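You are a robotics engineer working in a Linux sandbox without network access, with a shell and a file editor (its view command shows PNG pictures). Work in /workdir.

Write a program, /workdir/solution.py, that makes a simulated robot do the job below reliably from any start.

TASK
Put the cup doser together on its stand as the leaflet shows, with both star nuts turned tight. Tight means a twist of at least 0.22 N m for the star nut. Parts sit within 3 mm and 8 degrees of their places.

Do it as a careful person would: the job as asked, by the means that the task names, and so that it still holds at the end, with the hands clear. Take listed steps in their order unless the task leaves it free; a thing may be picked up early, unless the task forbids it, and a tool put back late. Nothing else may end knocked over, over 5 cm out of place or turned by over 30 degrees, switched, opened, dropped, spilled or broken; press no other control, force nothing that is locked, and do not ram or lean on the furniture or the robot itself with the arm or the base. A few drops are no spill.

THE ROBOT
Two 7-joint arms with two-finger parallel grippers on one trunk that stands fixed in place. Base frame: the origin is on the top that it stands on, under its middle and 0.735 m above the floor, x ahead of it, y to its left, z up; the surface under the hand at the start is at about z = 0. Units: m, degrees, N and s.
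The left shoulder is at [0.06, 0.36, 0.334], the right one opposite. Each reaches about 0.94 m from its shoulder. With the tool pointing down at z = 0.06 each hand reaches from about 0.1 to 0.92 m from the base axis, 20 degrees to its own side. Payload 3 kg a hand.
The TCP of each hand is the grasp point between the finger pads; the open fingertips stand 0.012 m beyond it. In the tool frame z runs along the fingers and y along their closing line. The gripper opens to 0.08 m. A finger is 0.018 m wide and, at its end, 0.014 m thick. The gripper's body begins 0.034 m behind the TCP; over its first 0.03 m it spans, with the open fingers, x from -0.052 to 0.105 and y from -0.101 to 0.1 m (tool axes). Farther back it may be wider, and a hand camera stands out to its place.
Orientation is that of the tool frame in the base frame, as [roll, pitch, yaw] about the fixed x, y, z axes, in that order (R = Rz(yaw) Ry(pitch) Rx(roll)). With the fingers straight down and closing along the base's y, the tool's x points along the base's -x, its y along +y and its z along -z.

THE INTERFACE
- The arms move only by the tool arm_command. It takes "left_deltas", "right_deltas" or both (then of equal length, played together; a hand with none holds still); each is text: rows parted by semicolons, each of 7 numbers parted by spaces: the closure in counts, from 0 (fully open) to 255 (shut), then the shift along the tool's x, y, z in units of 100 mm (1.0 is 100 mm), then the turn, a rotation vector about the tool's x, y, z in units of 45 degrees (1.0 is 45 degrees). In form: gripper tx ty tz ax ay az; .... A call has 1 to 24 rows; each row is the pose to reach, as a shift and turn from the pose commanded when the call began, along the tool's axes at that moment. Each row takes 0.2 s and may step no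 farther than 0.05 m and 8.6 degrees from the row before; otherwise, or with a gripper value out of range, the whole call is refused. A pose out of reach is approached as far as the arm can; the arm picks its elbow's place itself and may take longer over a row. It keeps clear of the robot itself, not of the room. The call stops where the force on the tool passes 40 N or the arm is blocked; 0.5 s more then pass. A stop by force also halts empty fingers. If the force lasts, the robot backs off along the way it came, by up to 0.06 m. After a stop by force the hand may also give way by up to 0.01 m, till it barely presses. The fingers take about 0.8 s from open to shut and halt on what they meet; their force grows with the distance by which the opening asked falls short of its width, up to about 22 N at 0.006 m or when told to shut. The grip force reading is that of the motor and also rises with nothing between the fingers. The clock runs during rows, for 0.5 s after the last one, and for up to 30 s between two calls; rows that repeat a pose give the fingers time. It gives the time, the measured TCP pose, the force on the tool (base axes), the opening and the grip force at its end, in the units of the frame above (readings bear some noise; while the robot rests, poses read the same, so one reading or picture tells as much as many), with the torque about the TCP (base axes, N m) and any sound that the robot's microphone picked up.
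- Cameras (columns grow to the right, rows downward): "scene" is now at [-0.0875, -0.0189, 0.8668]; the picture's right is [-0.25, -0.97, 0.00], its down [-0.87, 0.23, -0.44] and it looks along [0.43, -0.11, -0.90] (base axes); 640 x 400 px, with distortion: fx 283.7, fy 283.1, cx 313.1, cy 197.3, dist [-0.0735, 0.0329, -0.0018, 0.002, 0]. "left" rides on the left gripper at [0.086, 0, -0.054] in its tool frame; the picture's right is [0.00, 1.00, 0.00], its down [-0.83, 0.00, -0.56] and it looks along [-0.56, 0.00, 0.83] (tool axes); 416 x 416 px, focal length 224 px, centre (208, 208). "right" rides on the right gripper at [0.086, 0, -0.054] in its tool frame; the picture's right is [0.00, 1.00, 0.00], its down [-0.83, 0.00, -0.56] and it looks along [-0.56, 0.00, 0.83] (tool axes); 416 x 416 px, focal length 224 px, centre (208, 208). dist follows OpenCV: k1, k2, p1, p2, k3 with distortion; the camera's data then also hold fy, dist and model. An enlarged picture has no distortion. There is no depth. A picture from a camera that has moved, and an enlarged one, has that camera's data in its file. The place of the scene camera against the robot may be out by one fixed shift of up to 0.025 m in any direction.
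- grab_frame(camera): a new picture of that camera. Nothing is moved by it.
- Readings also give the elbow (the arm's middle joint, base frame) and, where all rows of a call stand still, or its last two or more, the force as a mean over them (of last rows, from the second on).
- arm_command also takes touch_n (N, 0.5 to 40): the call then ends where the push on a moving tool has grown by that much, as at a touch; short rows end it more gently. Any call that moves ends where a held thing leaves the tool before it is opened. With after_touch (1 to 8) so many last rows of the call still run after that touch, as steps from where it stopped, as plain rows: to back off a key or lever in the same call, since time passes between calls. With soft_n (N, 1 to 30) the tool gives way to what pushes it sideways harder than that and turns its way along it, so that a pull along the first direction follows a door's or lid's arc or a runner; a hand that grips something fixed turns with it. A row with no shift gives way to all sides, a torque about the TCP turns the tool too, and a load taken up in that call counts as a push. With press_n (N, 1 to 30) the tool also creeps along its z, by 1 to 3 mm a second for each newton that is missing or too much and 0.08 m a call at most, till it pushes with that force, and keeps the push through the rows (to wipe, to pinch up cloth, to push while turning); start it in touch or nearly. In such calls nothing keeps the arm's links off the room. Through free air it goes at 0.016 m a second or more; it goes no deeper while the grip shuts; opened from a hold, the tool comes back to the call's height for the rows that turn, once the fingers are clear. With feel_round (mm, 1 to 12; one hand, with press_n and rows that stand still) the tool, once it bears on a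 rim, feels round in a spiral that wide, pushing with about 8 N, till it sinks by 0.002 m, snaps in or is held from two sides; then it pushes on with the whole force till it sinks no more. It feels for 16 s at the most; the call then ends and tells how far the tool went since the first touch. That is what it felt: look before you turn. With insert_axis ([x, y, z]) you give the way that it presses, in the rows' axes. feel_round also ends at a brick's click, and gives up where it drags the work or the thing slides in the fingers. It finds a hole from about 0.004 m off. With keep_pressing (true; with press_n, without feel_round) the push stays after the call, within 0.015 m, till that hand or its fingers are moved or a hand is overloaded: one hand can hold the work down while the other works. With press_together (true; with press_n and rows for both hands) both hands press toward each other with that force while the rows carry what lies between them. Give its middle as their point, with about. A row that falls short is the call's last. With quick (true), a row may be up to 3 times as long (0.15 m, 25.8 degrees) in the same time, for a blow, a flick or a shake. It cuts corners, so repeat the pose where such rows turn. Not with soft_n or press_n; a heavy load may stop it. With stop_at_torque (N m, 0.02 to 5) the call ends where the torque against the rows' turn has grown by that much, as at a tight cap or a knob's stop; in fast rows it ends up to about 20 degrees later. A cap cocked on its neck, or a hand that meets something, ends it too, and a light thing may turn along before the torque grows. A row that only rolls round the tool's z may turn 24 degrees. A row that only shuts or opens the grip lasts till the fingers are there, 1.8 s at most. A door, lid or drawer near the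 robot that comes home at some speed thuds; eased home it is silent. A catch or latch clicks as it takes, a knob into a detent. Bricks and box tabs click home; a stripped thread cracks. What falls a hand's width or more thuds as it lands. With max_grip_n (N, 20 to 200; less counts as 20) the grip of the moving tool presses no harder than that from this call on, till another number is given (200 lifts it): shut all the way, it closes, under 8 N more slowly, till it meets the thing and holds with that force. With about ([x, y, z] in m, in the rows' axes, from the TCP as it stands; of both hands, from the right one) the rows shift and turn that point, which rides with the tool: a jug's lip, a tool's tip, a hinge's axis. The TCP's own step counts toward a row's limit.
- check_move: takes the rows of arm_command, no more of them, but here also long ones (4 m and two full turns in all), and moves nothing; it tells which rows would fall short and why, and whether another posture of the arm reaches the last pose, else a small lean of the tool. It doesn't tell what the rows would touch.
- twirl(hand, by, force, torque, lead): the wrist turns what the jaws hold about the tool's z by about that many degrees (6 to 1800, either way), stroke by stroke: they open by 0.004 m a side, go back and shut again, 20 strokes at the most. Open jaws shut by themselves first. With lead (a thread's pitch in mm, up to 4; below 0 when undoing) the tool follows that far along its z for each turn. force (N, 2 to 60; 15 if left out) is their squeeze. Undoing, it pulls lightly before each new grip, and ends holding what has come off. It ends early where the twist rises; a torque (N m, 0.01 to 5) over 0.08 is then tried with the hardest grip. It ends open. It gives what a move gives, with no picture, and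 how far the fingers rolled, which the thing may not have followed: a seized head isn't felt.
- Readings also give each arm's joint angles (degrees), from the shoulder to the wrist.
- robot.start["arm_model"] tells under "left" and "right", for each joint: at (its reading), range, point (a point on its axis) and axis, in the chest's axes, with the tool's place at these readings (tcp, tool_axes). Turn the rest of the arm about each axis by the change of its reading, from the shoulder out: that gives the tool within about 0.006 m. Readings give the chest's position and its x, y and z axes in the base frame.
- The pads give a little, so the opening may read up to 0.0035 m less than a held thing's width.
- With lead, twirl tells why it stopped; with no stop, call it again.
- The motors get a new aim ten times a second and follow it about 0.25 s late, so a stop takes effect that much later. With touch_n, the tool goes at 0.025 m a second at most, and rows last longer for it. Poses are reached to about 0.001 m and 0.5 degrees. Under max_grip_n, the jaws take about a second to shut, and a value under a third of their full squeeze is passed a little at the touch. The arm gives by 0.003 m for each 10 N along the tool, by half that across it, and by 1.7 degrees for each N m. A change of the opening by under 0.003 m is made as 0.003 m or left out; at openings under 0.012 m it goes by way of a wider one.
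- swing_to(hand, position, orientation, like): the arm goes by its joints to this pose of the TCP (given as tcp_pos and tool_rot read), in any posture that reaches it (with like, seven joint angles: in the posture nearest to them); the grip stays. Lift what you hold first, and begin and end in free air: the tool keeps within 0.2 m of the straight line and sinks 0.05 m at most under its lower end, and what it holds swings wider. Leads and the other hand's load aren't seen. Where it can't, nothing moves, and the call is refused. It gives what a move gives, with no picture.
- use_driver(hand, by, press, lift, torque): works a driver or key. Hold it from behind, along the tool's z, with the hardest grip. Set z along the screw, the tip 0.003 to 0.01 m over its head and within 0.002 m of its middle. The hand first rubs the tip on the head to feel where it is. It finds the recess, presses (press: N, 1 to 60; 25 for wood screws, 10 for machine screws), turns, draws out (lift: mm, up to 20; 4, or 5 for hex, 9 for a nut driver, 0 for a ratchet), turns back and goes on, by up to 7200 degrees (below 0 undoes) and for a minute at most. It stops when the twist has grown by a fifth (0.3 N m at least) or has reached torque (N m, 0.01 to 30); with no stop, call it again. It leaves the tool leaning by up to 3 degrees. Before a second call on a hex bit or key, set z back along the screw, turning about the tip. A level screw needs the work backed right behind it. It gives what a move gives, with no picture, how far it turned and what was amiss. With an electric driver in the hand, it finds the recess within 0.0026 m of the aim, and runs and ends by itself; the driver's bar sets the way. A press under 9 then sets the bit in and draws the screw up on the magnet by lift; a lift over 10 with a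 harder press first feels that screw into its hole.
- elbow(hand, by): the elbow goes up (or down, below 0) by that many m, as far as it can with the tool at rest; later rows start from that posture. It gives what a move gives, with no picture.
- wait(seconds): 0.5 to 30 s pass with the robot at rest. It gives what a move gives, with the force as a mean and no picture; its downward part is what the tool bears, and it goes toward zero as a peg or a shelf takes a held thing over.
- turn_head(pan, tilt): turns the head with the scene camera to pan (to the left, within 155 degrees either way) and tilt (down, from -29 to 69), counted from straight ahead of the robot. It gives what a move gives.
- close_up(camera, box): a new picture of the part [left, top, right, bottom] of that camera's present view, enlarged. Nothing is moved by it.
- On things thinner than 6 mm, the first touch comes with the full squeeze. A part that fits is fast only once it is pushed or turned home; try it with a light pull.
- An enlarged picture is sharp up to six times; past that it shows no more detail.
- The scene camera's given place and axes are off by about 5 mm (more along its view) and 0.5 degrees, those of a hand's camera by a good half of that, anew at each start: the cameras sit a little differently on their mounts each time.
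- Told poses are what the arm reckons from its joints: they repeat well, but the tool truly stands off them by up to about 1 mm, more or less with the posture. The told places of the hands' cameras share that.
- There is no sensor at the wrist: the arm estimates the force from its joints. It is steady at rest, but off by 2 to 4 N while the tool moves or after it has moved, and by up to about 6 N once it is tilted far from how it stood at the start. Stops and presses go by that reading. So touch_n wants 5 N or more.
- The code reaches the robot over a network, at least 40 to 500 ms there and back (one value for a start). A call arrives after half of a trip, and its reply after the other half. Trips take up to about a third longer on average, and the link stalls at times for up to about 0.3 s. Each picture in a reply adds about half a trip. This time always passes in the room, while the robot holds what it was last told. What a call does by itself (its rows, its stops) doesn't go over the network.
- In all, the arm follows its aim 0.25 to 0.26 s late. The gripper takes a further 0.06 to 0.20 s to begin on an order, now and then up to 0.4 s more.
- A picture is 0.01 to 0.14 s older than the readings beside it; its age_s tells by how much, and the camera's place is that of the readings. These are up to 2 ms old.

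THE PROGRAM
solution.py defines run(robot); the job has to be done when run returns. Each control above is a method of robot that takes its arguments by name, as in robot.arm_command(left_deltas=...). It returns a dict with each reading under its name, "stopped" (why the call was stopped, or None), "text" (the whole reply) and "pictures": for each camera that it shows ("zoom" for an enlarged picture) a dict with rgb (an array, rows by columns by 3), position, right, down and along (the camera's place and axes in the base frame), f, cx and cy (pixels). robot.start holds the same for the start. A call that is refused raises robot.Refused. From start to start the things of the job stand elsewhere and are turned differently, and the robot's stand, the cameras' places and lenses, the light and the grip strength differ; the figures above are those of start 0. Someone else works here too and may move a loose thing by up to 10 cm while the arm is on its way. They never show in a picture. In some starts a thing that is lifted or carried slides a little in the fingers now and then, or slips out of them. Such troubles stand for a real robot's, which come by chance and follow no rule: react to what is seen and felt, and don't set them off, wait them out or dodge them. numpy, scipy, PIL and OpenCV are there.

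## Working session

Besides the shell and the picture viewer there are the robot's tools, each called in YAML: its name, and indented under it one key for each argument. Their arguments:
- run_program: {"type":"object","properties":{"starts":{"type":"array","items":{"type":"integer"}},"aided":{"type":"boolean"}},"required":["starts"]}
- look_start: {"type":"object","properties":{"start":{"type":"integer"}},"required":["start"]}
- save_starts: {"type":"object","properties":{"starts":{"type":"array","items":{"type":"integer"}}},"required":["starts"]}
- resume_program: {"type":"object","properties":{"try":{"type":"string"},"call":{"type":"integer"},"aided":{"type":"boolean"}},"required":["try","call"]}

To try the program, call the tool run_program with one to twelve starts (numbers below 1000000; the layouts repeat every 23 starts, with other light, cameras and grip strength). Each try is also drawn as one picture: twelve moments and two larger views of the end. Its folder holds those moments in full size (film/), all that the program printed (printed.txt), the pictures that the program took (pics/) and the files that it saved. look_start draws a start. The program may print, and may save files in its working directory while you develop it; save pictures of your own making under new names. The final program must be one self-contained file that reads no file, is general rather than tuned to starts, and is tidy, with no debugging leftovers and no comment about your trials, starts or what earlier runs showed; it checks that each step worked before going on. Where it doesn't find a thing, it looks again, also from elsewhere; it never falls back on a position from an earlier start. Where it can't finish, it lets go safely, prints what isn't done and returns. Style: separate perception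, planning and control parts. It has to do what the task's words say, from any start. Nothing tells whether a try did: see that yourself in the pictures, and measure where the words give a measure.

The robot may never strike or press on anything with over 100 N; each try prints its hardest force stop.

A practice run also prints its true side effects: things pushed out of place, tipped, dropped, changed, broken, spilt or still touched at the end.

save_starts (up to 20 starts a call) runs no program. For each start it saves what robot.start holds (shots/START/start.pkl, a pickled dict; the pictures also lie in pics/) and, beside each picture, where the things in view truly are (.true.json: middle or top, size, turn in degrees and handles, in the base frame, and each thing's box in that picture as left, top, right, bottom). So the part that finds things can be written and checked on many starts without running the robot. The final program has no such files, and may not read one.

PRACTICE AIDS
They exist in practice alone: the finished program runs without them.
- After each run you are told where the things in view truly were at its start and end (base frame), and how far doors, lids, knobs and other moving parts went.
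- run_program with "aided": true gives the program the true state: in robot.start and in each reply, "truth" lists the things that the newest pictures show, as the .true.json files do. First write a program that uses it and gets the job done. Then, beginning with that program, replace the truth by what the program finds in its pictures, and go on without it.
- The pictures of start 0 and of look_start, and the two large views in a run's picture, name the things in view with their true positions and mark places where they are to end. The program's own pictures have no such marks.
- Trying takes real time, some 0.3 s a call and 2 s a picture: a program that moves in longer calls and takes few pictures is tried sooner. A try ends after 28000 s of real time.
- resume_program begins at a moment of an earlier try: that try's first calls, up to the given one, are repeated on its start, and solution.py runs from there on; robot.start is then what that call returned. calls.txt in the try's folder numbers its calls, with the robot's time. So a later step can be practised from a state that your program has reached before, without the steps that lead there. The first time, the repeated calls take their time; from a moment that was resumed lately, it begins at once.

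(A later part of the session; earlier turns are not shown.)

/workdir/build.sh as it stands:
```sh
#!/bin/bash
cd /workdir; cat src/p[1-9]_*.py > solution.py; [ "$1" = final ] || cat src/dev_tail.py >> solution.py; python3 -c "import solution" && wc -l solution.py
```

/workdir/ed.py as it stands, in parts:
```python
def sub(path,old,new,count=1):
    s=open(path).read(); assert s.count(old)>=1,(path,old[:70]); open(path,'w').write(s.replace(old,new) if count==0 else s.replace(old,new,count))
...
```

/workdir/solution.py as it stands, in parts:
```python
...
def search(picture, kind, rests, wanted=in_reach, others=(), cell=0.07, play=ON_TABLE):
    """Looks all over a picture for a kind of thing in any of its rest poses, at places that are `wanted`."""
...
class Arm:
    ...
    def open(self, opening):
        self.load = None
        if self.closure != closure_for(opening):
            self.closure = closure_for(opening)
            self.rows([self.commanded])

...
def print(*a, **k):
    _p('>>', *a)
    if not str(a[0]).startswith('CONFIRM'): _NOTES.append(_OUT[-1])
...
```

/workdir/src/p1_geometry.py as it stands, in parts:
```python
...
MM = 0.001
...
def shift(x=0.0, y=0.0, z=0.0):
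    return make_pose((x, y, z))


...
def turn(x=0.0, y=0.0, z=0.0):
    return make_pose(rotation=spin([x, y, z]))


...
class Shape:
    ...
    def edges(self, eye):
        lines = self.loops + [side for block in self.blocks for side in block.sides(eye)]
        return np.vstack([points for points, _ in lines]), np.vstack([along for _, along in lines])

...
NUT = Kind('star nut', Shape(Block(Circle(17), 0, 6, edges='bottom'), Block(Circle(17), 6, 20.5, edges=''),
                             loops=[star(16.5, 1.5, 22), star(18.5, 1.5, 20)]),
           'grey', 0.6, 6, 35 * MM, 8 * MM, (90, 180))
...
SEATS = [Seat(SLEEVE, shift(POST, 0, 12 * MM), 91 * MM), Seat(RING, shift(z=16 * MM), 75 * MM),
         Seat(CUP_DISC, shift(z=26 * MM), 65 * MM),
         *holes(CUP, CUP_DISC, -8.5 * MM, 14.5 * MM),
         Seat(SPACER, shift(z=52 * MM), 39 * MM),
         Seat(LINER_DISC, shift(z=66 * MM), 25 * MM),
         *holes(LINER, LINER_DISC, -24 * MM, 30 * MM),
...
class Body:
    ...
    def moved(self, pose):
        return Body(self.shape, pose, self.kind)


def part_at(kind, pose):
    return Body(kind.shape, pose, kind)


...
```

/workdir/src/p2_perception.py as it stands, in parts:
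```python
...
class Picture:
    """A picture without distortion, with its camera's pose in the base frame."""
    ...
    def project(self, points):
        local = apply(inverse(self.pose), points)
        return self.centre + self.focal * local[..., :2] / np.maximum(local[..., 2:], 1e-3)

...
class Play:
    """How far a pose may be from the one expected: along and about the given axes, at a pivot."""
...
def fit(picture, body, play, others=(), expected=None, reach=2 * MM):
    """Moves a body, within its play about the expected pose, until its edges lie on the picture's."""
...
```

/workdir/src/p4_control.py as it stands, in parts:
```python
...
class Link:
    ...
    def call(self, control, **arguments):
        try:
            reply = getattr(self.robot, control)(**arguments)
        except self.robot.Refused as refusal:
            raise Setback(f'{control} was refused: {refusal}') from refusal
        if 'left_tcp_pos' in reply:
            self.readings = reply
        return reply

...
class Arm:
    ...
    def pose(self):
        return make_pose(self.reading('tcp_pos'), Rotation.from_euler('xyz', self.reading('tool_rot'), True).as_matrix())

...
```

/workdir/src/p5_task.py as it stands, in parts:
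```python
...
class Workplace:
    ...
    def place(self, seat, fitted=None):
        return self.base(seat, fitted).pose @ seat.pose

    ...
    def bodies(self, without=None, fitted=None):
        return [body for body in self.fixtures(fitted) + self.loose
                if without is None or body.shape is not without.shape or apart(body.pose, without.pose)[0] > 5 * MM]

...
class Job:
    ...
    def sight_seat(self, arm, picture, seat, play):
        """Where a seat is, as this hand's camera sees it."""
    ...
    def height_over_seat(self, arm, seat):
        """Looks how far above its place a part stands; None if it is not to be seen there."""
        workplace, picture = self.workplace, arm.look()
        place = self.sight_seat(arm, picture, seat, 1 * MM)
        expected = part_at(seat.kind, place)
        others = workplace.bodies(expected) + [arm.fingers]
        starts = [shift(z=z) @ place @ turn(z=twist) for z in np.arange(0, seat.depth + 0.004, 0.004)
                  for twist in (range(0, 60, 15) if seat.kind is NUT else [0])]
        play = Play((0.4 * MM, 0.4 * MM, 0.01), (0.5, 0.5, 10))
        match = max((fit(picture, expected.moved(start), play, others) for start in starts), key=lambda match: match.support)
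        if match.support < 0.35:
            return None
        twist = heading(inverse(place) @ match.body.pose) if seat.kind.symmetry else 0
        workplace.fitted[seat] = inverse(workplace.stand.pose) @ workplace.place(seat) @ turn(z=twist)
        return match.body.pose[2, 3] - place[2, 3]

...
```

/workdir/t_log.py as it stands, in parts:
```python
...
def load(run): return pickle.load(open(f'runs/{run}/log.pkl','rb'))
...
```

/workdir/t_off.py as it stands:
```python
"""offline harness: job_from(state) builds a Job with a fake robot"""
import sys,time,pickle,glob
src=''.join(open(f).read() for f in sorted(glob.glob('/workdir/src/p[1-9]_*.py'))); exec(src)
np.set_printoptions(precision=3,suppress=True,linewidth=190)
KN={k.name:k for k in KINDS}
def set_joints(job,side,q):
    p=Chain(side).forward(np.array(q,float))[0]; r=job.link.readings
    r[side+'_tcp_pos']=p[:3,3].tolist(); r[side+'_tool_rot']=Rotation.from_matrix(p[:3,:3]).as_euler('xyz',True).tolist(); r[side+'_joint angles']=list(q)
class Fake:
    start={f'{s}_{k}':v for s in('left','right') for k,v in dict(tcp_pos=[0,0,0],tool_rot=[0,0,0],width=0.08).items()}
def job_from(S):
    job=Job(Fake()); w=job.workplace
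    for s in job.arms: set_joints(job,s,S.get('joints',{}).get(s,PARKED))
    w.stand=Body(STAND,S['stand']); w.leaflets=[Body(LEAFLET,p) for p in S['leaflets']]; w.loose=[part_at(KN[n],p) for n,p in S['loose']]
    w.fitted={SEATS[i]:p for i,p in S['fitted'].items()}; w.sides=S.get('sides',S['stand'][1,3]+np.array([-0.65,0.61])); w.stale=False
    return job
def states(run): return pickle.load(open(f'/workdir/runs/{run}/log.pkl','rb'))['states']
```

```bash
cd /workdir && cat src/p3_planning.py; cat ed.py; cat rep.py; cat t_empty.py
```

```text
# --------------------------------------------------------------------------------------
# Planning
# --------------------------------------------------------------------------------------

CAMERA = np.array([0.086, 0, -0.054])       # a hand's camera and its line of sight, in the tool frame
SIGHT = np.array([-0.5624, 0, 0.8269])
FINGERTIP = 12 * MM                         # beyond the TCP
RELEASE = 3 * MM                            # how far each finger opens to let go
FIRST_TURN = 240                            # of a nut, before the fingers let go of it
AWKWARD = 18                                # a cost from which a better way is worth looking for
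PARKED = np.array([-90, 5, 0, 95, 0, 80, 0.0])


def about_z(angles):
    cos, sin, zero = np.cos(angles), np.sin(angles), np.zeros_like(angles)
    return np.stack([cos, -sin, zero, sin, cos, zero, zero, zero, zero + 1], -1).reshape(*np.shape(angles), 3, 3)


def about_y(angles):
    cos, sin, zero = np.cos(angles), np.sin(angles), np.zeros_like(angles)
    return np.stack([cos, zero, sin, zero, zero + 1, zero, -sin, zero, cos], -1).reshape(*np.shape(angles), 3, 3)


def pointing_down(yaw, tilt=0.0):
    """A tool orientation. With no yaw its camera is on the robot's side; tilt lowers the camera."""
    return turn(z=yaw) @ turn(y=180 - tilt)


class Chain:
    """The kinematics of one arm; the left arm mirrors the right one."""
    LOW = np.array([-164, -99, -164, 6, -164, -33, -209.0])
    HIGH = np.array([164, 99, 164, 174, 164, 179, 119.0])
    UPPER_ARM, FOREARM, HAND = np.array([[0.0825, 0, 0.316], [-0.0825, 0, 0.384], [-0.088, 0, 0.207]])

    def __init__(self, side):
        mirror = 1 if side == 'right' else -1
        self.shoulder = np.array([0.06, -0.36 * mirror, 0.334])
        self.signs = np.array([mirror, 1] * 3 + [mirror])

    def forward(self, joints):
        """The tool's pose, and points along the middle of the arm."""
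        q = np.radians(joints * self.signs)
        upper = about_z(q[0]) @ about_y(q[1]) @ about_z(q[2])
        fore = upper @ about_y(q[3])
        hand = fore @ about_z(q[4]) @ about_y(q[5])
        elbow = self.shoulder + upper @ self.UPPER_ARM
        wrist = elbow + fore @ self.FOREARM
        links = np.vstack([elbow, np.linspace(elbow + fore[:, 0] * self.FOREARM[0], wrist, 6)])
        return make_pose(wrist + hand @ self.HAND, hand @ about_z(q[6])), links

    def postures(self, pose):
        """Joint angles that reach a pose clear of the mast, for many angles of the last joint."""
        q7 = np.radians(np.arange(self.LOW[6], self.HIGH[6], 1.5)) * self.signs[6]
        hand = pose[:3, :3] @ about_z(-q7)
        reach = pose[:3, 3] - hand @ self.HAND - self.shoulder
        a, b = np.linalg.norm(self.UPPER_ARM), np.linalg.norm(self.FOREARM)
        bend = np.arcsin(self.UPPER_ARM[0] / a) - np.arcsin(self.FOREARM[0] / b)
        local = np.einsum('nji,nj->ni', hand, reach)
        found = []
        with np.errstate(invalid='ignore'):
            q4 = np.arccos(((reach ** 2).sum(1) - a * a - b * b) / (2 * a * b)) + bend
            fore = self.UPPER_ARM @ about_y(q4) + self.FOREARM
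            spread = np.arccos(fore[:, 2] / np.hypot(local[:, 0], local[:, 2]))
            for q6 in np.arctan2(-local[:, 0], local[:, 2]) + [spread, -spread]:
                turned = np.einsum('nij,nj->ni', about_y(q6), local)
                q5 = np.arctan2(fore[:, 1], fore[:, 0]) - np.arctan2(turned[:, 1], turned[:, 0])
                upper = hand @ about_y(-q6) @ about_z(-q5) @ about_y(-q4)
                forearm = self.shoulder + np.linspace(upper @ self.UPPER_ARM, reach, 7)
                clear = np.hypot(forearm[..., 0] - mast_x(forearm[..., 2]), forearm[..., 1]).min(0) > 0.125
                found += [np.c_[np.arctan2(k * upper[:, 1, 2], k * upper[:, 0, 2]), k * np.arccos(upper[:, 2, 2]),
                                np.arctan2(k * upper[:, 2, 1], -k * upper[:, 2, 0]), q4, q5, q6, q7][clear]
                          for k in (1, -1)]
            joints = np.degrees(np.vstack(found)) * self.signs
            joints[:, :6] = (joints[:, :6] + 180) % 360 - 180
            return joints[(self.slack(joints) > 2) & (np.abs(joints[:, [2, 4]]).max(1) < 100)]

    def swing(self, start, end, step=0.04, angle=7.5):
        """The tool's poses after the start of a swing by the joints, easing in and out."""
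        poses = [self.forward(joints)[0] for joints in np.linspace(start, end, 25)]
        rows = np.cumsum([0] + [max(np.divide(apart(a, b), (step, angle))) + 1e-6 for a, b in zip(poses, poses[1:])])
        speeds = np.r_[0.3, 0.65, np.ones(max(0, int(np.ceil(rows[-1] - 1.9)))), 0.65, 0.3]
        shares = np.interp(np.cumsum(speeds) / speeds.sum() * rows[-1], rows, np.linspace(0, 1, 25))
        return [self.forward(start + share * (end - start))[0] for share in shares]

    def slack(self, joints):
        return np.minimum(joints - self.LOW, self.HIGH - joints).min(-1)

    @staticmethod
    def swivel(joints):
        """How far the plane of the arm leans from the vertical."""
        return np.degrees(np.arcsin(np.sin(np.radians(joints[..., 1:3])).prod(-1)))

    def strain(self, joints):
        """How awkward a posture is: near a joint's limit, twisted or stretched."""
        return (0.3 * np.maximum(15 - self.slack(joints), 0) + 0.1 * np.maximum(55 - joints[..., 3], 0)
                + 0.8 * np.maximum(np.abs(self.swivel(joints)) - 22, 0)
                + np.abs(joints - (0, 0, 0, 0, 0, 0, -45)) @ (0.006, 0, 0.02, 0, 0.02, 0, 0.006))

    def posture(self, pose, near=None):
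        """The least awkward posture that reaches a pose, or one near to a given posture."""
        options = self.postures(pose)
        if not len(options):
            return None
        cost = self.strain(options) + (0 if near is None else 0.1 * np.linalg.norm(options - near, axis=1))
        return options[cost.argmin()]

    def follow(self, poses):
        """Postures for poses in a row, with no jump between them."""
        joints = []
        for pose in poses:
            posture = self.posture(pose, *joints[-1:])
            if posture is None or (joints and self.jump(joints[-1], posture) > 45):
                return None
            joints.append(posture)
        return np.array(joints)

    @staticmethod
    def jump(a, b):
        """The greatest turn of the upper arm, or of a joint beyond it, between two postures."""
        upper = Rotation.from_euler('ZYZ', [a[:3], b[:3]], degrees=True)
        return max(np.degrees((upper[0].inv() * upper[1]).magnitude()), *np.abs(b - a)[3:])


class Space:
    """The table and everything on it that an arm has to keep clear of."""

    def __init__(self, bodies):
        self.tree = cKDTree(np.vstack([body.surface for body in bodies]))

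    def gap(self, body, limit=0.015):
        near = self.tree.data[self.tree.query_ball_point(body.middle, body.shape.radius + limit)]
        return body.shape.distance(apply(inverse(body.pose), near), limit)

    def tool_gap(self, tool, riders, limit=0.015):
        """The least gap around the bodies that ride with the tool, which are given in its frame."""
        return min(self.gap(rider.moved(tool @ rider.pose), limit) for rider in riders)

    def arm_gap(self, chain, joints):
        """The least gap around an arm's links, also to the shoulder of the other arm as it is parked."""
        tool, links = chain.forward(joints)
        hand = apply(tool, [(0, 0.07, -0.09), (0, -0.07, -0.09), (0, 0, -0.16), (0, 0, -0.22), (0, 0, -0.28)])
        offsets = np.vstack([links, hand]) - chain.shoulder * (1, -1, 1)
        offsets[:, 0] -= np.clip(offsets[:, 0], -0.105, 0.105)
        return min(self.tree.query(links)[0].min() - 0.075, links[:, 2].min() - 0.08,
                   (np.linalg.norm(offsets, axis=1) - np.repeat([0.16, 0.126], [len(links), len(hand)])).min())


def hand_at(opening, pose=np.eye(4)):
    return Body(hand_shape(round(opening, 3)), pose)


@dataclass
class Approach:
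    """A straight way in through `poses`, begun in `posture`."""
    side: str
    poses: list
    posture: np.ndarray
    cost: float


def approach(side, space, poses, cost=0.0):
    chain = Chain(side)
    joints = chain.follow(poses) if cost < np.inf else None
    if joints is None or min(space.arm_gap(chain, posture) for posture in joints) < 0:
        return None
    return Approach(side, poses, joints[0], cost + chain.strain(joints).max())


def cheapest(options):
    return min((option for option in options if option), key=lambda option: option.cost, default=None)


def tightness(gap):
    """The cost of passing something at a small gap."""
    return 25 * (max(0.0, 1 - gap / 0.015)) ** 2


def way_gap(space, poses, riders):
    """The least gap on the way through poses, tried from its far end, where it is tightest."""
    way = poses[:1] + [pose for a, b in zip(poses, poses[1:]) for pose in between(a, b, 0.03, 15)]
    gap = np.inf
    for pose in reversed(way):
        gap = min(gap, space.tool_gap(pose, riders))
        if gap < 0:
            break
    return gap


def clearance(chain, space, joints, riders):
    tool = chain.forward(joints)[0]
    lowest = min(rider.moved(tool @ rider.pose).lowest for rider in riders)
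    return min(space.tool_gap(tool, riders, 0.03), space.arm_gap(chain, joints) + 0.02, lowest - 0.01)


def detours(a, halfway, b):
    """Lists of poses to go by between two others, each with how far along the way it lies; the shortest first."""
    straight = make_pose((a[:3, 3] + b[:3, 3]) / 2, halfway[:3, :3])
    yield []
    for rise in (0.03, 0.07, 0.12, 0.2):
        up = shift(z=rise)
        first, last = (0, up @ a), (1, up @ b)
        middles = [(0.5, up @ halfway), (0.5, up @ straight)]
        yield from ([middles[0]], [middles[1]], [first], [last], [first, last], [first, middles[1], last])
        for angle in range(0, 360, 60):
            aside = shift(*0.1 * unit(angle), rise)
            yield from ([(0.5, aside @ straight)], [(0, aside @ a)], [(1, aside @ b)], [first, (0.5, aside @ straight), last])


def route(chain, space, start, end, riders):
    """The postures to swing through from one posture to another, over or around whatever is in the way."""
    ends = [(chain.forward(joints)[0], clearance(chain, space, joints, riders) - 3 * MM) for joints in (start, end)]

    def clear(first, second, margin):
        count = int(np.abs(second - first) @ (0.6, 0.6, 0.4, 0.5, 0.25, 0.25, 0.12) / 1.3) + 2
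        for share in sorted(np.linspace(0, 1, count), key=lambda share: abs(share - 0.5)):
            joints = first + share * (second - first)
            tool = chain.forward(joints)[0]
            needed = min(margin, *(gap + 0.12 * apart(tool, pose)[0] for pose, gap in ends))
            if clearance(chain, space, joints, riders) < needed:
                return False
        return True

    for margin in (0.025, 0.012):
        for detour in detours(ends[0][0], chain.forward((start + end) / 2)[0], ends[1][0]):
            stops = [start, *(chain.posture(pose, start + share * (end - start)) for share, pose in detour), end]
            if all(stop is not None for stop in stops) and all(clear(*pair, margin) for pair in zip(stops, stops[1:])):
                return stops[1:]
    return None


def hidden_share(points, tool, bodies):
    """How much of the points the bodies hide from the camera of a tool at that pose."""
    eye = apply(tool, CAMERA)
    return np.any([body.shape.hides(apply(inverse(body.pose), points), apply(inverse(body.pose), eye), 0)
                   for body in bodies], axis=0).mean()


def viewpoints(space, point, distance, bodies):
    """The clear poses from which a hand's camera sees the table around a point, with their costs."""
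    around = point + at_height(0.06 * unit(np.arange(0, 360, 45)), 0)
    found = []
    for yaw, tilt in itertools.product(range(0, 360, 30), (-20, 0, 15)):
        tool = pointing_down(yaw, tilt)
        tool = shift(*point - apply(tool, CAMERA + distance * SIGHT)) @ tool
        if space.tool_gap(tool, [hand_at(0.08)], 0.04) > 0.035:
            found.append((10 * hidden_share(around, tool, bodies) + 0.03 * abs(tilt + 15), tool))
    return found


@dataclass
class Grip:
    """A way to take a part: the poses above it, just over it and around it."""
    poses: list
    width: float
    opening: float
    cost: float


def holds(part, makeshift):
    """Where the fingers can close on a part: a point on a face, the way into it, the hand's yaws and the width."""
    kind, tipped, axis = part.kind, lean(part.pose), part.pose[:3, 2]
    bottom, top = apply(part.pose, [(0, 0, 0), (0, 0, kind.shape.height)])
    around = range(0, 360, 30 if kind is NUT else 10 if makeshift else 15)
    if tipped < 135:
        yield top, -axis, (0, 180) if tipped > 45 or kind is SCRAPER else around, kind.width
    if tipped > 45:
        yield bottom, axis, (0, 180) if tipped < 135 else around, 2 * kind.shape.blocks[0].outline.radius
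    if 45 < tipped < 135:
        yield part.middle + (0, 0, 2 * MM), np.array([0, 0, -1]), (90, 270), kind.shape.height
    if kind is SCRAPER and makeshift:
        yield from ((top + x * MM * part.pose[:3, 0], -axis, (0, 180), 14 * MM) for x in (-30, -55))
        yield from ((top + y * MM * part.pose[:3, 1], -axis, (90, 270), kind.width) for y in (-18.2, 18.2))


def grip_at(part, space, point, inward, attitude, width):
    """The roomiest clear grip on a point of a part; `attitude` turns the tool and shifts it aside."""
    tipped, tilt = lean(part.pose), 180 - lean(attitude)
    for play, overlap, cost in ((7 * MM, part.kind.overlap, 0), (4 * MM, part.kind.overlap, 4), (4 * MM, 5.5 * MM, 8)):
        opening = min(width + 2 * play, 0.08)
        tool, hand = shift(*point + inward * overlap / 2) @ attitude @ shift(z=overlap / 2 - FINGERTIP), hand_at(opening)
        tool = shift(z=max(0, 2 * MM - hand.moved(tool).lowest)) @ tool
        x, _, z = apply(inverse(tool), point + inward * 3.5 * MM)
        if abs(x) > 7.5 * MM or z > FINGERTIP - 0.5 * MM or space.tool_gap(tool, [hand]) < 3 * MM:
            continue
        near = tool @ shift(z=-overlap - 0.012 - 0.0003 * tilt - 0.012 * (45 < tipped < 135))
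        above = near @ shift(z=-max(0.05, 0.115 - near[2, 3]))
        gap = way_gap(space, [above, near, tool], [hand])
        if gap > 3 * MM and hand.shape.distance(apply(inverse(tool), part.surface), 1) > 1.5 * MM:
            if tipped > 45:
                cost += unrest(part.kind, standing(part.moved(inverse(tool) @ part.pose), width))
            return Grip([above, near, tool], width, opening, cost + tightness(gap))
    return None


def grips(part, space, slant=None):
    """The clear ways to take a part from above. With a slant they are makeshifts, for putting it down elsewhere."""
    tilt, aside = slant or (0, 0)
    found = []
    for number, (point, inward, yaws, width) in enumerate(holds(part, makeshift=slant is not None)):
        for yaw in yaws:
            attitude = pointing_down(bearing(part.pose) + yaw, tilt) @ shift(aside * MM)
            grip = grip_at(part, space, point, inward, attitude, width)
            if grip:
                grip.cost += 2 * number + slant_cost((tilt, aside))
                found.append(grip)
    return found


def slant_cost(slant):
    return 0.1 * abs(slant[0]) + abs(slant[1])


# Tilts of the tool, each with a shift along its x axis in millimetres; the best first.
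SLANTS = sorted(itertools.product((0, -10, 10, -17, 17, -24, 24, -32, 30, -42), (0, -5.5, 5.5)), key=slant_cost)


def held_squarely(load):
    """Whether a part sits upright in the middle of the fingers."""
    top = apply(load.pose, (0, 0, load.shape.height))
    return lean(load.pose) > 168 and np.hypot(*top[:2]) < 8 * MM and top[2] < FINGERTIP - 3 * MM


def unrest(kind, pose):
    """The cost of letting go of a part in a pose: for how it will lie, and for how far it has to topple."""
    tilt = nearest_rest(kind, pose)
    toppling = abs(lean(pose) - tilt)
    return 0.5 * tilt + 0.4 * toppling + 5 * max(0, toppling - 16)


def standing(load, width):
    """The pose, as near to upright as the hand allows, in which its load can be left on the table."""
    hand = hand_at(width + 0.014, inverse(load.pose))
    needed = np.degrees(np.arctan2(-load.pose[0, 2], -load.pose[2, 2]))
    options = []
    for tilt in np.arange(-66, 66, 3) + needed % 3:
        pose = grounded(load.kind, pointing_down(0, tilt) @ load.pose)
        depth = max(0, 1.5 * MM - hand.moved(pose @ hand.pose).lowest)
        options.append((unrest(load.kind, pose) + 0.05 * abs(tilt) + 1e5 * depth, pose))
    pose = min(options, key=lambda option: option[0])[1]
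    return shift(*-pose[:2, 3]) @ pose


def fittings(seat, place, space, held):
    """The clear ways to bring a part, held at `held` in the tool's frame, to its place.

    Each is a cost and the tool's poses above the stand, at the mouth of the seat, and as far down as the hand can go;
    for a nut, those of its first turn follow.
    """
    kind = seat.kind
    hand = hand_at(kind.width + 2 * RELEASE)
    found = []
    for yaw in headings_alike(kind):
        seated = place @ turn(z=yaw) @ inverse(held)
        for short in np.arange(0, seat.depth - 0.012, 0.002):
            gap = space.tool_gap(shift(z=short) @ seated, [hand])
            if gap > 2.5 * MM:
                poses = [shift(z=z) @ seated for z in (0.145 - place[2, 3], seat.depth + 3 * MM, short)]
                if kind is NUT:
                    poses += [poses[1] @ turn(z=angle) for angle in range(30, FIRST_TURN + 1, 30)]
                gap = way_gap(space, poses, [hand])
                if gap > 2.5 * MM:
                    found.append((tightness(gap) + 1000 * short, poses))
                break
    return found


def headings_alike(kind):
    return np.arange(0, 360, 360 / kind.symmetry if kind.symmetry and kind is not NUT else 15)
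def sub(path,old,new,count=1):
    s=open(path).read(); assert s.count(old)>=1,(path,old[:70]); open(path,'w').write(s.replace(old,new) if count==0 else s.replace(old,new,count))
def between(path,start,end,new):
    s=open(path).read(); a=s.index(start); b=s.index(end,a) if end else len(s); open(path,'w').write(s[:a]+new+s[b:])
p1,p2,p3,p4,p5=[f'/workdir/src/{n}.py' for n in ('p1_geometry','p2_perception','p3_planning','p4_control','p5_task')]
dev='/workdir/src/dev_tail.py'
"""rep.py RUNPREFIX: compact report of runs"""
import sys,glob,re
for d in sorted(glob.glob(f'runs/{sys.argv[1]}*'),key=lambda d:int(d.split('start')[1])):
    try: L=open(d+'/dev.txt').read().split('\n')
    except Exception as e: print(d,'no dev'); continue
    seats=[l for l in L if '====' in l]; H=[l.split('HEIGHT ')[1].split(' tcp')[0].split()[-1] for l in L if 'HEIGHT' in l]
    print('##',d,seats[-1].split('====')[1][:40] if seats else None,L[-2][-32:]); print('   H',' '.join(H))
    last=None;n=0;out=[]
    for l in L:
        if any(k in l for k in ('>>','relocate','REFUSED','retighten','ROUTE','RETREAT','out of reach','fall short','caught False','Traceback')):
            key=re.sub(r'[\d.\[\]-]+','',l)[:60]
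            if key==last: n+=1; continue
            if n: out[-1]+=f' (+{n})'
            last=key;n=0; out.append('   '+re.sub(r' real=.*','',l).replace(' hand out of reach, approached as far as the arm can','')[:150])
    if n: out[-1]+=f' (+{n})'
    print('\n'.join(out[:int(sys.argv[2]) if len(sys.argv)>2 else 14]))
exec(open('t_off.py').read())
import re
for run in sys.argv[1:]:
    L=pickle.load(open(f'runs/{run}/log.pkl','rb')); T=open(f'runs/{run}/dev.txt').read().split('\n'); ST=L['states']; out=[]
    for i,l in enumerate(T):
        if 'HEIGHT' in l and 'sight_seat' in T[i-1]:
            n=int(l[1:l.index(']')]); pi=int(T[i-1].split()[2][1:]); later=[k for k in ST if k>=n]
            if not later: continue
            S=ST[min(later)]; job=job_from(S); w=job.workplace; p=L['pics'][pi]; pic=Picture(cv2.imdecode(p['jpg'],1),p['pose'],p['focal'],p['centre'])
            arm=job.arms[p['cam']]; arm.look=lambda *a:pic; job.link.readings[p['cam']+'_width']=0.04
            res=[]
            for k in (S['seat']-1,S['seat']):
                seat=SEATS[k]; place=job.sight_seat(arm,pic,seat,1*MM); expected=part_at(seat.kind,place); others=w.bodies(expected)+[arm.fingers]
                starts=[shift(z=z)@place@turn(z=t) for z in np.arange(0,seat.depth+0.004,0.004) for t in (range(0,60,15) if seat.kind is NUT else [0])]
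                m=max((fit(pic,expected.moved(s),Play((0.4*MM,0.4*MM,0.01),(0.5,0.5,10)),others) for s in starts),key=lambda m:m.support)
                res.append(f'{seat.kind.name[-6:]} {m.support:.2f}/{m.colour:.2f}/{m.shown:.1f} h{(m.body.pose[2,3]-place[2,3])*1000:.0f}')
            print(' there:',res[0],'   empty:',res[1])
```

```bash
cd /workdir && python3 - <<'E'
from ed import *
sub(p5,"""        match = max((fit(picture, expected.moved(start), play, others) for start in starts), key=lambda match: match.support)
        if match.support < 0.35:
            return None
""","""        matches = [match for match in (fit(picture, expected.moved(start), play, others) for start in starts)
                   if match.support > 0.42 and match.colour > 0.5 * seat.kind.share
                   and match.body.pose[2, 3] > place[2, 3] - 6 * MM]
        if not matches:
            return None
        match = max(matches, key=lambda match: match.support)
""")
E
./build.sh && cat t_off.py | head -40; ls runs | tail -8; for r in $(ls runs | tail -4); do echo $r; tail -2 runs/$r/dev.txt | cut -c1-150; done
```

```text
2348 solution.py
"""offline harness: job_from(state) builds a Job with a fake robot"""
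import sys,time,pickle,glob
src=''.join(open(f).read() for f in sorted(glob.glob('/workdir/src/p[1-9]_*.py'))); exec(src)
np.set_printoptions(precision=3,suppress=True,linewidth=190)
KN={k.name:k for k in KINDS}
def set_joints(job,side,q):
    p=Chain(side).forward(np.array(q,float))[0]; r=job.link.readings
    r[side+'_tcp_pos']=p[:3,3].tolist(); r[side+'_tool_rot']=Rotation.from_matrix(p[:3,:3]).as_euler('xyz',True).tolist(); r[side+'_joint angles']=list(q)
class Fake:
    start={f'{s}_{k}':v for s in('left','right') for k,v in dict(tcp_pos=[0,0,0],tool_rot=[0,0,0],width=0.08).items()}
def job_from(S):
    job=Job(Fake()); w=job.workplace
    for s in job.arms: set_joints(job,s,S.get('joints',{}).get(s,PARKED))
    w.stand=Body(STAND,S['stand']); w.leaflets=[Body(LEAFLET,p) for p in S['leaflets']]; w.loose=[part_at(KN[n],p) for n,p in S['loose']]
    w.fitted={SEATS[i]:p for i,p in S['fitted'].items()}; w.sides=S.get('sides',S['stand'][1,3]+np.array([-0.65,0.61])); w.stale=False
    return job
def states(run): return pickle.load(open(f'/workdir/runs/{run}/log.pkl','rb'))['states']
020_start3
020_start4
020_start5
020_start6
020_start7
020_start9
021_start0
021_start3
020_start7
[1494]   swung right 2 [-25.   14.1 -72.5  94.7  13.3  81.3  -9.1] dq [ 65.   9. -72.  -0.  13.   1.  -9.] elbow off 0.059 err 0.0011 0.32
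[1497] END real 7835 cpu 2227
020_start9
[839] >> The arms could not be parked: there is no clear way for the right arm.
[839] END real 4354 cpu 1171
021_start0
[837]   swung True right 1 [-62.7   5.4 -28.8  95.1   2.7  80.2  -1.9] dq [ 27.   0. -29.   0.   3.   0.  -2.] elbow off 0.011 err 0.0017 0.10
[838] END real 2724 cpu 144
021_start3
[812]   swung True right 3 [-56.    6.  -35.9  95.2   3.8  79.9  -2.5] dq [ 34.   1. -36.   0.   4.  -0.  -2.] elbow off 0.016 err 0.0012 0.25
[813] END real 2327 cpu 552
```

```bash
cd /workdir && (python3 -m pyflakes solution.py 2>&1 | head -5); python3 - <<'E'
import dis,builtins,types,solution as s
def walk(c):
    yield c
    for k in c.co_consts:
        if isinstance(k,types.CodeType): yield from walk(k)
code=compile(open('solution.py').read(),'s','exec')
for c in walk(code):
    for i in dis.get_instructions(c):
        if i.opname=='LOAD_GLOBAL' and not hasattr(s,i.argval) and not hasattr(builtins,i.argval): print('undefined',c.co_name,i.argval)
import re
src=open('solution.py').read()
attrs=set(re.findall(r'(?:self|workplace|planner|arm|placing|head)\.([a-z_]+)\b',src))
for a in sorted(attrs):
    if not re.search(rf'def {a}\b|self\.{a}\b[^\n]*=|\b{a}:',src): print('attr?',a)
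E
```

```text
python3.13: No module named pyflakes
```

run_program:
  starts: [3,7]

```text
start 3: the program ran to its end; ended at 336 s after 171 calls; force stops 0; side effects: none; picture: runs/022_start3/film.png
truly, at the start (base frame, m): thrust ring middle [0.022, 0.219, 0.005], turned 47.0 degrees; cup disc middle [0.351, 0.269, 0.013], turned -76.0 degrees; dose spacer middle [0.003, -0.121, 0.007], turned 58.0 degrees; liner disc middle [0.295, -0.254, 0.013], turned -83.0 degrees; dosing cup middle [0.175, 0.144, 0.019], turned -59.0 degrees; cup liner middle [0.2, -0.091, 0.02], turned 156.0 degrees; dosing cup middle [0.605, 0.446, 0.019], turned 7.0 degrees; cup liner middle [0.375, -0.379, 0.02], turned 167.0 degrees; dosing cup middle [0.292, 0.565, 0.019], turned -37.0 degrees; cup liner middle [0.33, -0.463, 0.02], turned 175.0 degrees; dosing cup middle [0.434, 0.436, 0.019], turned -38.0 degrees; cup liner middle [0.433, -0.371, 0.02], turned -105.0 degrees; dosing cup middle [0.237, 0.5, 0.019], turned 102.0 degrees; cup liner middle [0.505, -0.344, 0.02], turned -78.0 degrees; dosing cup middle [0.332, 0.409, 0.019], turned -171.0 degrees; cup liner middle [0.471, -0.482, 0.02], turned 100.0 degrees
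truly, at the end (base frame, m): thrust ring middle [0.022, 0.219, 0.005], turned 47.0 degrees; cup disc middle [0.351, 0.269, 0.013], turned -76.0 degrees; dose spacer middle [0.003, -0.121, 0.007], turned 58.0 degrees; liner disc middle [0.295, -0.254, 0.013], turned -83.0 degrees; dosing cup middle [0.175, 0.144, 0.019], turned -59.0 degrees; cup liner middle [0.2, -0.091, 0.02], turned 156.0 degrees; dosing cup middle [0.605, 0.446, 0.019], turned 7.0 degrees; cup liner middle [0.375, -0.379, 0.02], turned 167.0 degrees; dosing cup middle [0.292, 0.565, 0.019], turned -37.0 degrees; cup liner middle [0.33, -0.463, 0.02], turned 175.0 degrees; dosing cup middle [0.434, 0.436, 0.019], turned -38.0 degrees; cup liner middle [0.433, -0.371, 0.02], turned -105.0 degrees; dosing cup middle [0.237, 0.5, 0.019], turned 102.0 degrees; cup liner middle [0.505, -0.344, 0.02], turned -78.0 degrees; dosing cup middle [0.332, 0.409, 0.019], turned -171.0 degrees; cup liner middle [0.471, -0.482, 0.02], turned 100.0 degrees
[164] >> Trying again: the post sleeve cannot be gripped where it lies.
[164] >> Trying again: the post sleeve cannot be gripped where it lies.
[164] >> Trying again: the post sleeve cannot be gripped where it lies.
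[164] >> Not finished: the post sleeve cannot be gripped where it lies. Still to be fitted: post sleeve, thrust ring, cup disc, dosing cup, dosing cup, dosing cup, dosing cup, dosing cup, dosing cup, dose spacer, liner disc, cup liner, cup liner, cup liner, cup liner, cup liner, cup liner, scraper, star nut, star nut. 8 [171] END real 590 cpu 228

start 7: the program ran to its end; ended at 1784 s after 937 calls; force stops 0; side effects: none; picture: runs/022_start7/film.png
truly, at the start (base frame, m): thrust ring middle [0.229, 0.107, 0.005], turned 63.0 degrees; cup disc middle [0.376, 0.368, 0.013], turned -87.0 degrees; dose spacer middle [0.254, -0.162, 0.007], turned -19.0 degrees; liner disc middle [0.404, -0.168, 0.013], turned -91.0 degrees; dosing cup middle [0.178, -0.002, 0.019], turned 168.0 degrees; cup liner middle [0.14, -0.085, 0.02], turned 37.0 degrees; dosing cup middle [0.363, 0.55, 0.019], turned 47.0 degrees; cup liner middle [0.156, -0.252, 0.02], turned 86.0 degrees; dosing cup middle [0.291, 0.572, 0.019], turned 90.0 degrees; cup liner middle [0.213, -0.244, 0.02], turned -174.0 degrees; dosing cup middle [0.704, 0.37, 0.019], turned 36.0 degrees; cup liner middle [0.422, -0.405, 0.02], turned 91.0 degrees; dosing cup middle [0.514, 0.595, 0.019], turned -163.0 degrees; cup liner middle [0.323, -0.304, 0.02], turned 137.0 degrees; dosing cup middle [0.202, 0.413, 0.019], turned -10.0 degrees; cup liner middle [0.483, -0.35, 0.02], turned -2.0 degrees
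truly, at the end (base frame, m): cup disc middle [0.39, 0.11, 0.039], turned -90.0 degrees; liner disc middle [0.39, 0.11, 0.079], turned -90.0 degrees; cup liner middle [0.439, 0.082, 0.062], turned 67.0 degrees; dosing cup middle [0.39, 0.165, 0.037], turned -176.0 degrees; cup liner middle [0.343, 0.083, 0.062], turned 126.0 degrees; dosing cup middle [0.343, 0.137, 0.037], turned -86.0 degrees; cup liner middle [0.342, 0.137, 0.062], turned 166.0 degrees; dosing cup middle [0.439, 0.083, 0.037], turned 79.0 degrees; cup liner middle [0.39, 0.165, 0.062], turned 151.0 degrees; dosing cup middle [0.438, 0.138, 0.037], turned -87.0 degrees; cup liner middle [0.39, 0.055, 0.062], turned 163.0 degrees; dosing cup middle [0.342, 0.083, 0.037], turned -90.0 degrees; cup liner middle [0.438, 0.138, 0.062], turned 29.0 degrees; post sleeve middle [0.39, -0.003, 0.048], turned -110.0 degrees; leaf scraper middle [0.39, 0.029, 0.093], turned -90.0 degrees; star nut middle [0.39, -0.002, 0.114], turned -88.0 degrees
[403] >> Trying again: the dosing cup slipped out of the fingers.
[932] >> The cup doser is assembled. 2 [937] END real 2935 cpu 239
```

```bash
cd /workdir && python3 rep.py 022 20; cut -c1-260 runs/022_start3/dev.txt | grep -v swung | tail -30
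```

```text
## runs/022_start3  0 post sleeve t=318.6 real=573 cpu=226 [171] END real 590 cpu 228
   H None
   [77] relocate star nut [0.178, 0.263] t=149.8
   [152] >> Trying again: the post sleeve has come off.
   [152] relocate post sleeve [0.789, -0.379] lean 90 t=262.5
   [163] >> Trying again: the post sleeve is no longer where it was.
   [164] >> Trying again: the post sleeve cannot be gripped where it lies. (+4)
   [164] >> Not finished: the post sleeve cannot be gripped where it lies. Still to be fitted: post sleeve, thrust ring, cup disc, dosing cup, dosing cup
## runs/022_start7  19 star nut t=1546.1 real=2610 cpu=234 [937] END real 2935 cpu 239
   H 3.1 3.7 0.8 -0.2 -2.3 -0.6 -0.1 -1.9 -1.1 -0.3 -0.7 0.6 -1.1 0.6 -1.1 -0.0 0.8 -1.4 1.1 0.2 1.0
   [359] relocate dosing cup [0.2, 0.414] t=574.6
   [403] >> Trying again: the dosing cup slipped out of the fingers.
   [420] relocate dosing cup [0.301, 0.254] lean 99 t=665.8
   [687] relocate cup liner [0.212, -0.244] t=1089.7 (+1)
   [932] >> The cup doser is assembled.
[152]   fit p27 still_there cup disc sup 0.90 shown 1.00 col 0.76 d [0.47 0.53 0.33] r [ 0.07 -0.03  0.  ]
[152]   fit p32 still_there liner disc sup 0.87 shown 1.00 col 0.86 d [ 0.56 -0.26  0.28] r [-0.03 -0.13  0.01]
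[152]   fit p32 still_there dose spacer sup 0.83 shown 0.94 col 0.53 d [-0.    0.01 -0.  ] r [ 0.02 -0.02 -3.68]
[152]   fit p26 still_there dosing cup sup 0.65 shown 1.00 col 0.51 d [-0.1   0.11  0.01] r [-0.02 -0.   -8.62]
[152]   fit p27 still_there dosing cup sup 0.60 shown 1.00 col 0.59 d [-0.06 -0.18  0.  ] r [-0.02  0.03 18.5 ]
[152]   fit p30 still_there dosing cup sup 0.53 shown 1.00 col 0.56 d [0.17 0.02 0.  ] r [ -0.     0.06 -21.39]
[152]   fit p31 still_there dosing cup sup 0.63 shown 1.00 col 0.57 d [ 0.09 -0.15 -0.  ] r [-0.08 -0.03 14.  ]
[152]   fit p31 still_there star nut sup 0.00 shown 0.00 col 0.96 d [0. 0. 0.] r [0. 0. 0.]
[152]   fit p31 still_there star nut sup 0.65 shown 1.00 col 0.99 d [0.52 1.09 0.04] r [ 0.    0.01 -0.15]
[152]   discover [26, 27, 28, 29, 30, 31, 32, 33] ['star nut [0.793, -0.192] lean 90', 'post sleeve [0.789, -0.379] lean 90'] missing []
[152] >> Trying again: the post sleeve has come off.
[152] fit_part ==== 0 post sleeve t=262.5 real=516 cpu=216
[152] relocate post sleeve [0.789, -0.379] lean 90 t=262.5 real=517 cpu=216
[163]   locate p34 sight post sleeve sup 0.11 shown 1.00 col 0.00 d [12.54 -4.94 -0.  ] r [-0.    0.    0.97]
[163]   locate p34 sight post sleeve sup 0.10 shown 1.00 col 0.00 d [12.69 -0.11  0.01] r [-0.    0.   -2.12]
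[163]   discover [34] ['post sleeve [0.746, -0.076] lean 90'] missing []
[163] >> Trying again: the post sleeve is no longer where it was.
[164] fit_part ==== 0 post sleeve t=318.6 real=570 cpu=223
[164] >> Trying again: the post sleeve cannot be gripped where it lies.
[164] fit_part ==== 0 post sleeve t=318.6 real=571 cpu=224
[164] >> Trying again: the post sleeve cannot be gripped where it lies.
[164] fit_part ==== 0 post sleeve t=318.6 real=571 cpu=225
[164] >> Trying again: the post sleeve cannot be gripped where it lies.
[164] fit_part ==== 0 post sleeve t=318.6 real=572 cpu=225
[164] >> Trying again: the post sleeve cannot be gripped where it lies.
[164] fit_part ==== 0 post sleeve t=318.6 real=572 cpu=226
[164] >> Trying again: the post sleeve cannot be gripped where it lies.
[164] fit_part ==== 0 post sleeve t=318.6 real=573 cpu=226
[164] >> Not finished: the post sleeve cannot be gripped where it lies. Still to be fitted: post sleeve, thrust ring, cup disc, dosing cup, dosing cup, dosing cup, dosing cup, dosing cup, dosing cup, dose spacer, liner disc, cup liner, cup liner, cup liner, cu
[171] END real 590 cpu 228
```

View /workdir/runs/022_start3/film.png

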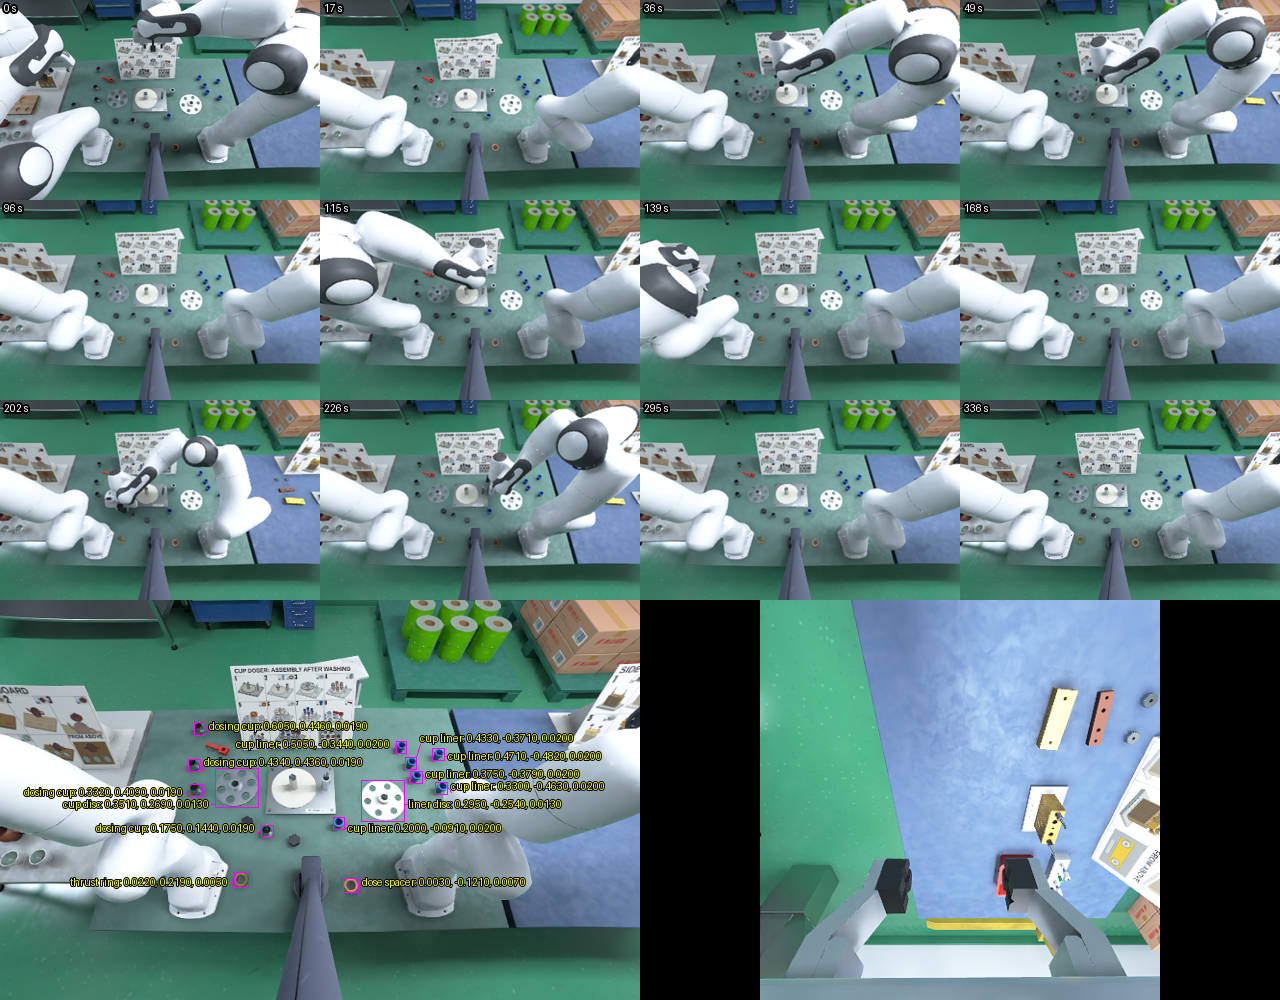

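```bash
cd /workdir && grep -n -B12 -A6 HEIGHT runs/022_start3/dev.txt | cut -c1-220; cat t_log.py | head -40
```

```text
45-[124] line_up right nudge -0.3 w 0.0293 held [-0.2741  0.062  70.2   ] t=229.7 real=299 cpu=54
46-[128]   swung True right 2 [  5.8 -16.1  43.4 151.   16.7  41.9 -69.8] dq [-42.  -4.  43.  -0.  17.   2. -12.] elbow off 0.062 err 0.0004 0.13
47-[130]   fit p23 measure_load post sleeve sup 0.73 shown 0.86 col 0.16 d [-0.43 -0.01  0.13] r [-0.19  0.05 -0.02]
48-[130]   locate p23 measure_load post sleeve sup 0.72 shown 0.86 col 0.16 d [-0.48 -0.2   0.16] r [-0.36  0.14  0.07]
49-[130]   fit p23 sight_seat stand sup 0.66 shown 0.71 d [ 0.93 -0.54  0.23] r [ 0.01 -0.03 -0.27]
50-[132]   fit p24 measure_load post sleeve sup 0.76 shown 0.86 col 0.16 d [ 0.04 -0.13  0.04] r [-0.08  0.03 -0.02]
51-[132]   locate p24 measure_load post sleeve sup 0.76 shown 0.86 col 0.16 d [ 0.02 -0.24  0.05] r [-0.19  0.07  1.19]
52-[132]   fit p24 sight_seat stand sup 0.74 shown 0.52 d [ 0.07  0.11 -0.01] r [ 0.01 -0.01 -0.04]
53-[135] enter seated 82.0 short 6.0 t=240.2 real=317 cpu=55
54-[136]   pushed 6  to 165.0 at 165.6 F [0.5, 0.7, 0.1]
55-[137]   pushed 14  to 88.0 at 87.9 F [-0.6, -0.4, -0.8]
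56-[140]   fit p25 sight_seat stand sup 0.65 shown 0.84 d [-0.16 -0.03  0.26] r [ 0.01 -0.01  0.04]
57:[140] HEIGHT post sleeve None tcp 0.2146
58-[140] take_stock  t=251.8 real=337 cpu=55
59-[143]   swung True right 1 [-72.1   5.3 -18.6  95.    1.6  80.   -1. ] dq [ 18.   0. -19.   0.   2.   0.  -1.] elbow off 0.008 err 0.0013 0.10
60-[152]   fit p31 still_there thrust ring sup 0.92 shown 1.00 col 0.52 d [1.41 0.86 0.  ] r [0.   0.02 0.99]
61-[152]   fit p27 still_there cup disc sup 0.90 shown 1.00 col 0.76 d [0.47 0.53 0.33] r [ 0.07 -0.03  0.  ]
62-[152]   fit p32 still_there liner disc sup 0.87 shown 1.00 col 0.86 d [ 0.56 -0.26  0.28] r [-0.03 -0.13  0.01]
63-[152]   fit p32 still_there dose spacer sup 0.83 shown 0.94 col 0.53 d [-0.    0.01 -0.  ] r [ 0.02 -0.02 -3.68]
"""usage: t_log.py RUN out.png pic... : draws logged fits on logged pictures"""
import sys,pickle
exec(open('t_det.py').read().split("if __name__")[0])
KN={k.name:k for k in KINDS}
def body_of(name,pose):
    if isinstance(name,tuple): return Body(Shape(*hand_shape(round(name[1],3)).blocks[:7]),pose)
    if name in KN: return part_at(KN[name],pose)
    return Body({'stand':STAND,'leaflet':LEAFLET,'trunk':TRUNK}[name],pose)
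def load(run): return pickle.load(open(f'runs/{run}/log.pkl','rb'))
def pic_of(L,i):
    p=L['pics'][i]; return Picture(cv2.imdecode(p['jpg'],1),p['pose'],p['focal'],p['centre'])
if __name__=='__main__':
    L=load(sys.argv[1]); ims=[]
    for a in sys.argv[3:]:
        raw=a.endswith('r'); i=int(a.rstrip('r')); pic=pic_of(L,i); im=pic.rgb.copy()
        last={}
        for f in L['fits']:
            if f['pic']==i: last[(str(f['name']),tuple(f['start'][:3,3].round(2)))]=f
        if not raw:
          for f in last.values():
            P,_,_=pic.edges(body_of(f['name'],f['pose']),[body_of(*o) for o in f['others']])
            for u in pic.project(P): cv2.circle(im,tuple((u*8).astype(int)),6,(255,0,255),-1,cv2.LINE_AA,3)
        cv2.putText(im,a,(5,20),0,0.7,(255,255,0),2)
        ims.append(im)
    cols=min(len(ims),2 if len(ims)<=4 else 3); w=max(i.shape[1] for i in ims)
    grid(sys.argv[2],ims,cols,min(1,1700/(cols*w)))
```

```bash
cd /workdir && cat > t_hs.py <<'E'
exec(open('t_off.py').read())
run,pi,k=sys.argv[1],int(sys.argv[2]),int(sys.argv[3])
L=pickle.load(open(f'runs/{run}/log.pkl','rb')); ST=L['states']; p=L['pics'][pi]
S=ST[min(c for c in ST if c>=p['call'])]; job=job_from(S); w=job.workplace
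pic=Picture(cv2.imdecode(p['jpg'],1),p['pose'],p['focal'],p['centre']); arm=job.arms[p['cam']]
r=[c[2] for c in L['calls'][:p['call']] if 'left_tcp_pos' in c[2]][-1]; job.link.readings=r
seat=SEATS[k]; place=job.sight_seat(arm,pic,seat,1*MM); expected=part_at(seat.kind,place); others=w.bodies(expected)+[arm.fingers]
starts=[shift(z=z)@place@turn(z=t) for z in np.arange(0,seat.depth+0.004,0.004) for t in (range(0,60,15) if seat.kind is NUT else [0])]
ms=[fit(pic,expected.moved(s),Play((0.4*MM,0.4*MM,0.01),(0.5,0.5,10)),others) for s in starts]
print(' '.join(f'{m.support:.2f}/{m.colour:.2f}/h{(m.body.pose[2,3]-place[2,3])*1000:.0f}' for m in ms[:10]))
m=max(ms,key=lambda m:m.support); im=pic.rgb.copy()
for u in pic.project(pic.edges(m.body,others)[0]): cv2.circle(im,tuple((u*8).astype(int)),6,(255,0,255),-1,cv2.LINE_AA,3)
c=pic.project(m.body.middle).astype(int); x,y=np.clip(c-130,0,None)
cv2.imwrite('v/a.png',cv2.resize(np.hstack([pic.rgb[y:y+260,x:x+260],im[y:y+260,x:x+260]])[...,::-1],None,fx=2,fy=2))
E
python3 t_hs.py 022_start3 25 0; python3 t_log.py 022_start3 v/b.png 28r 29r 34r
```

```text
0.40/0.02/h2 0.40/0.02/h2 0.40/0.02/h2 0.29/0.02/h13 0.29/0.02/h13 0.27/0.02/h14 0.19/0.02/h23 0.19/0.02/h29 0.20/0.02/h31 0.24/0.02/h40
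```

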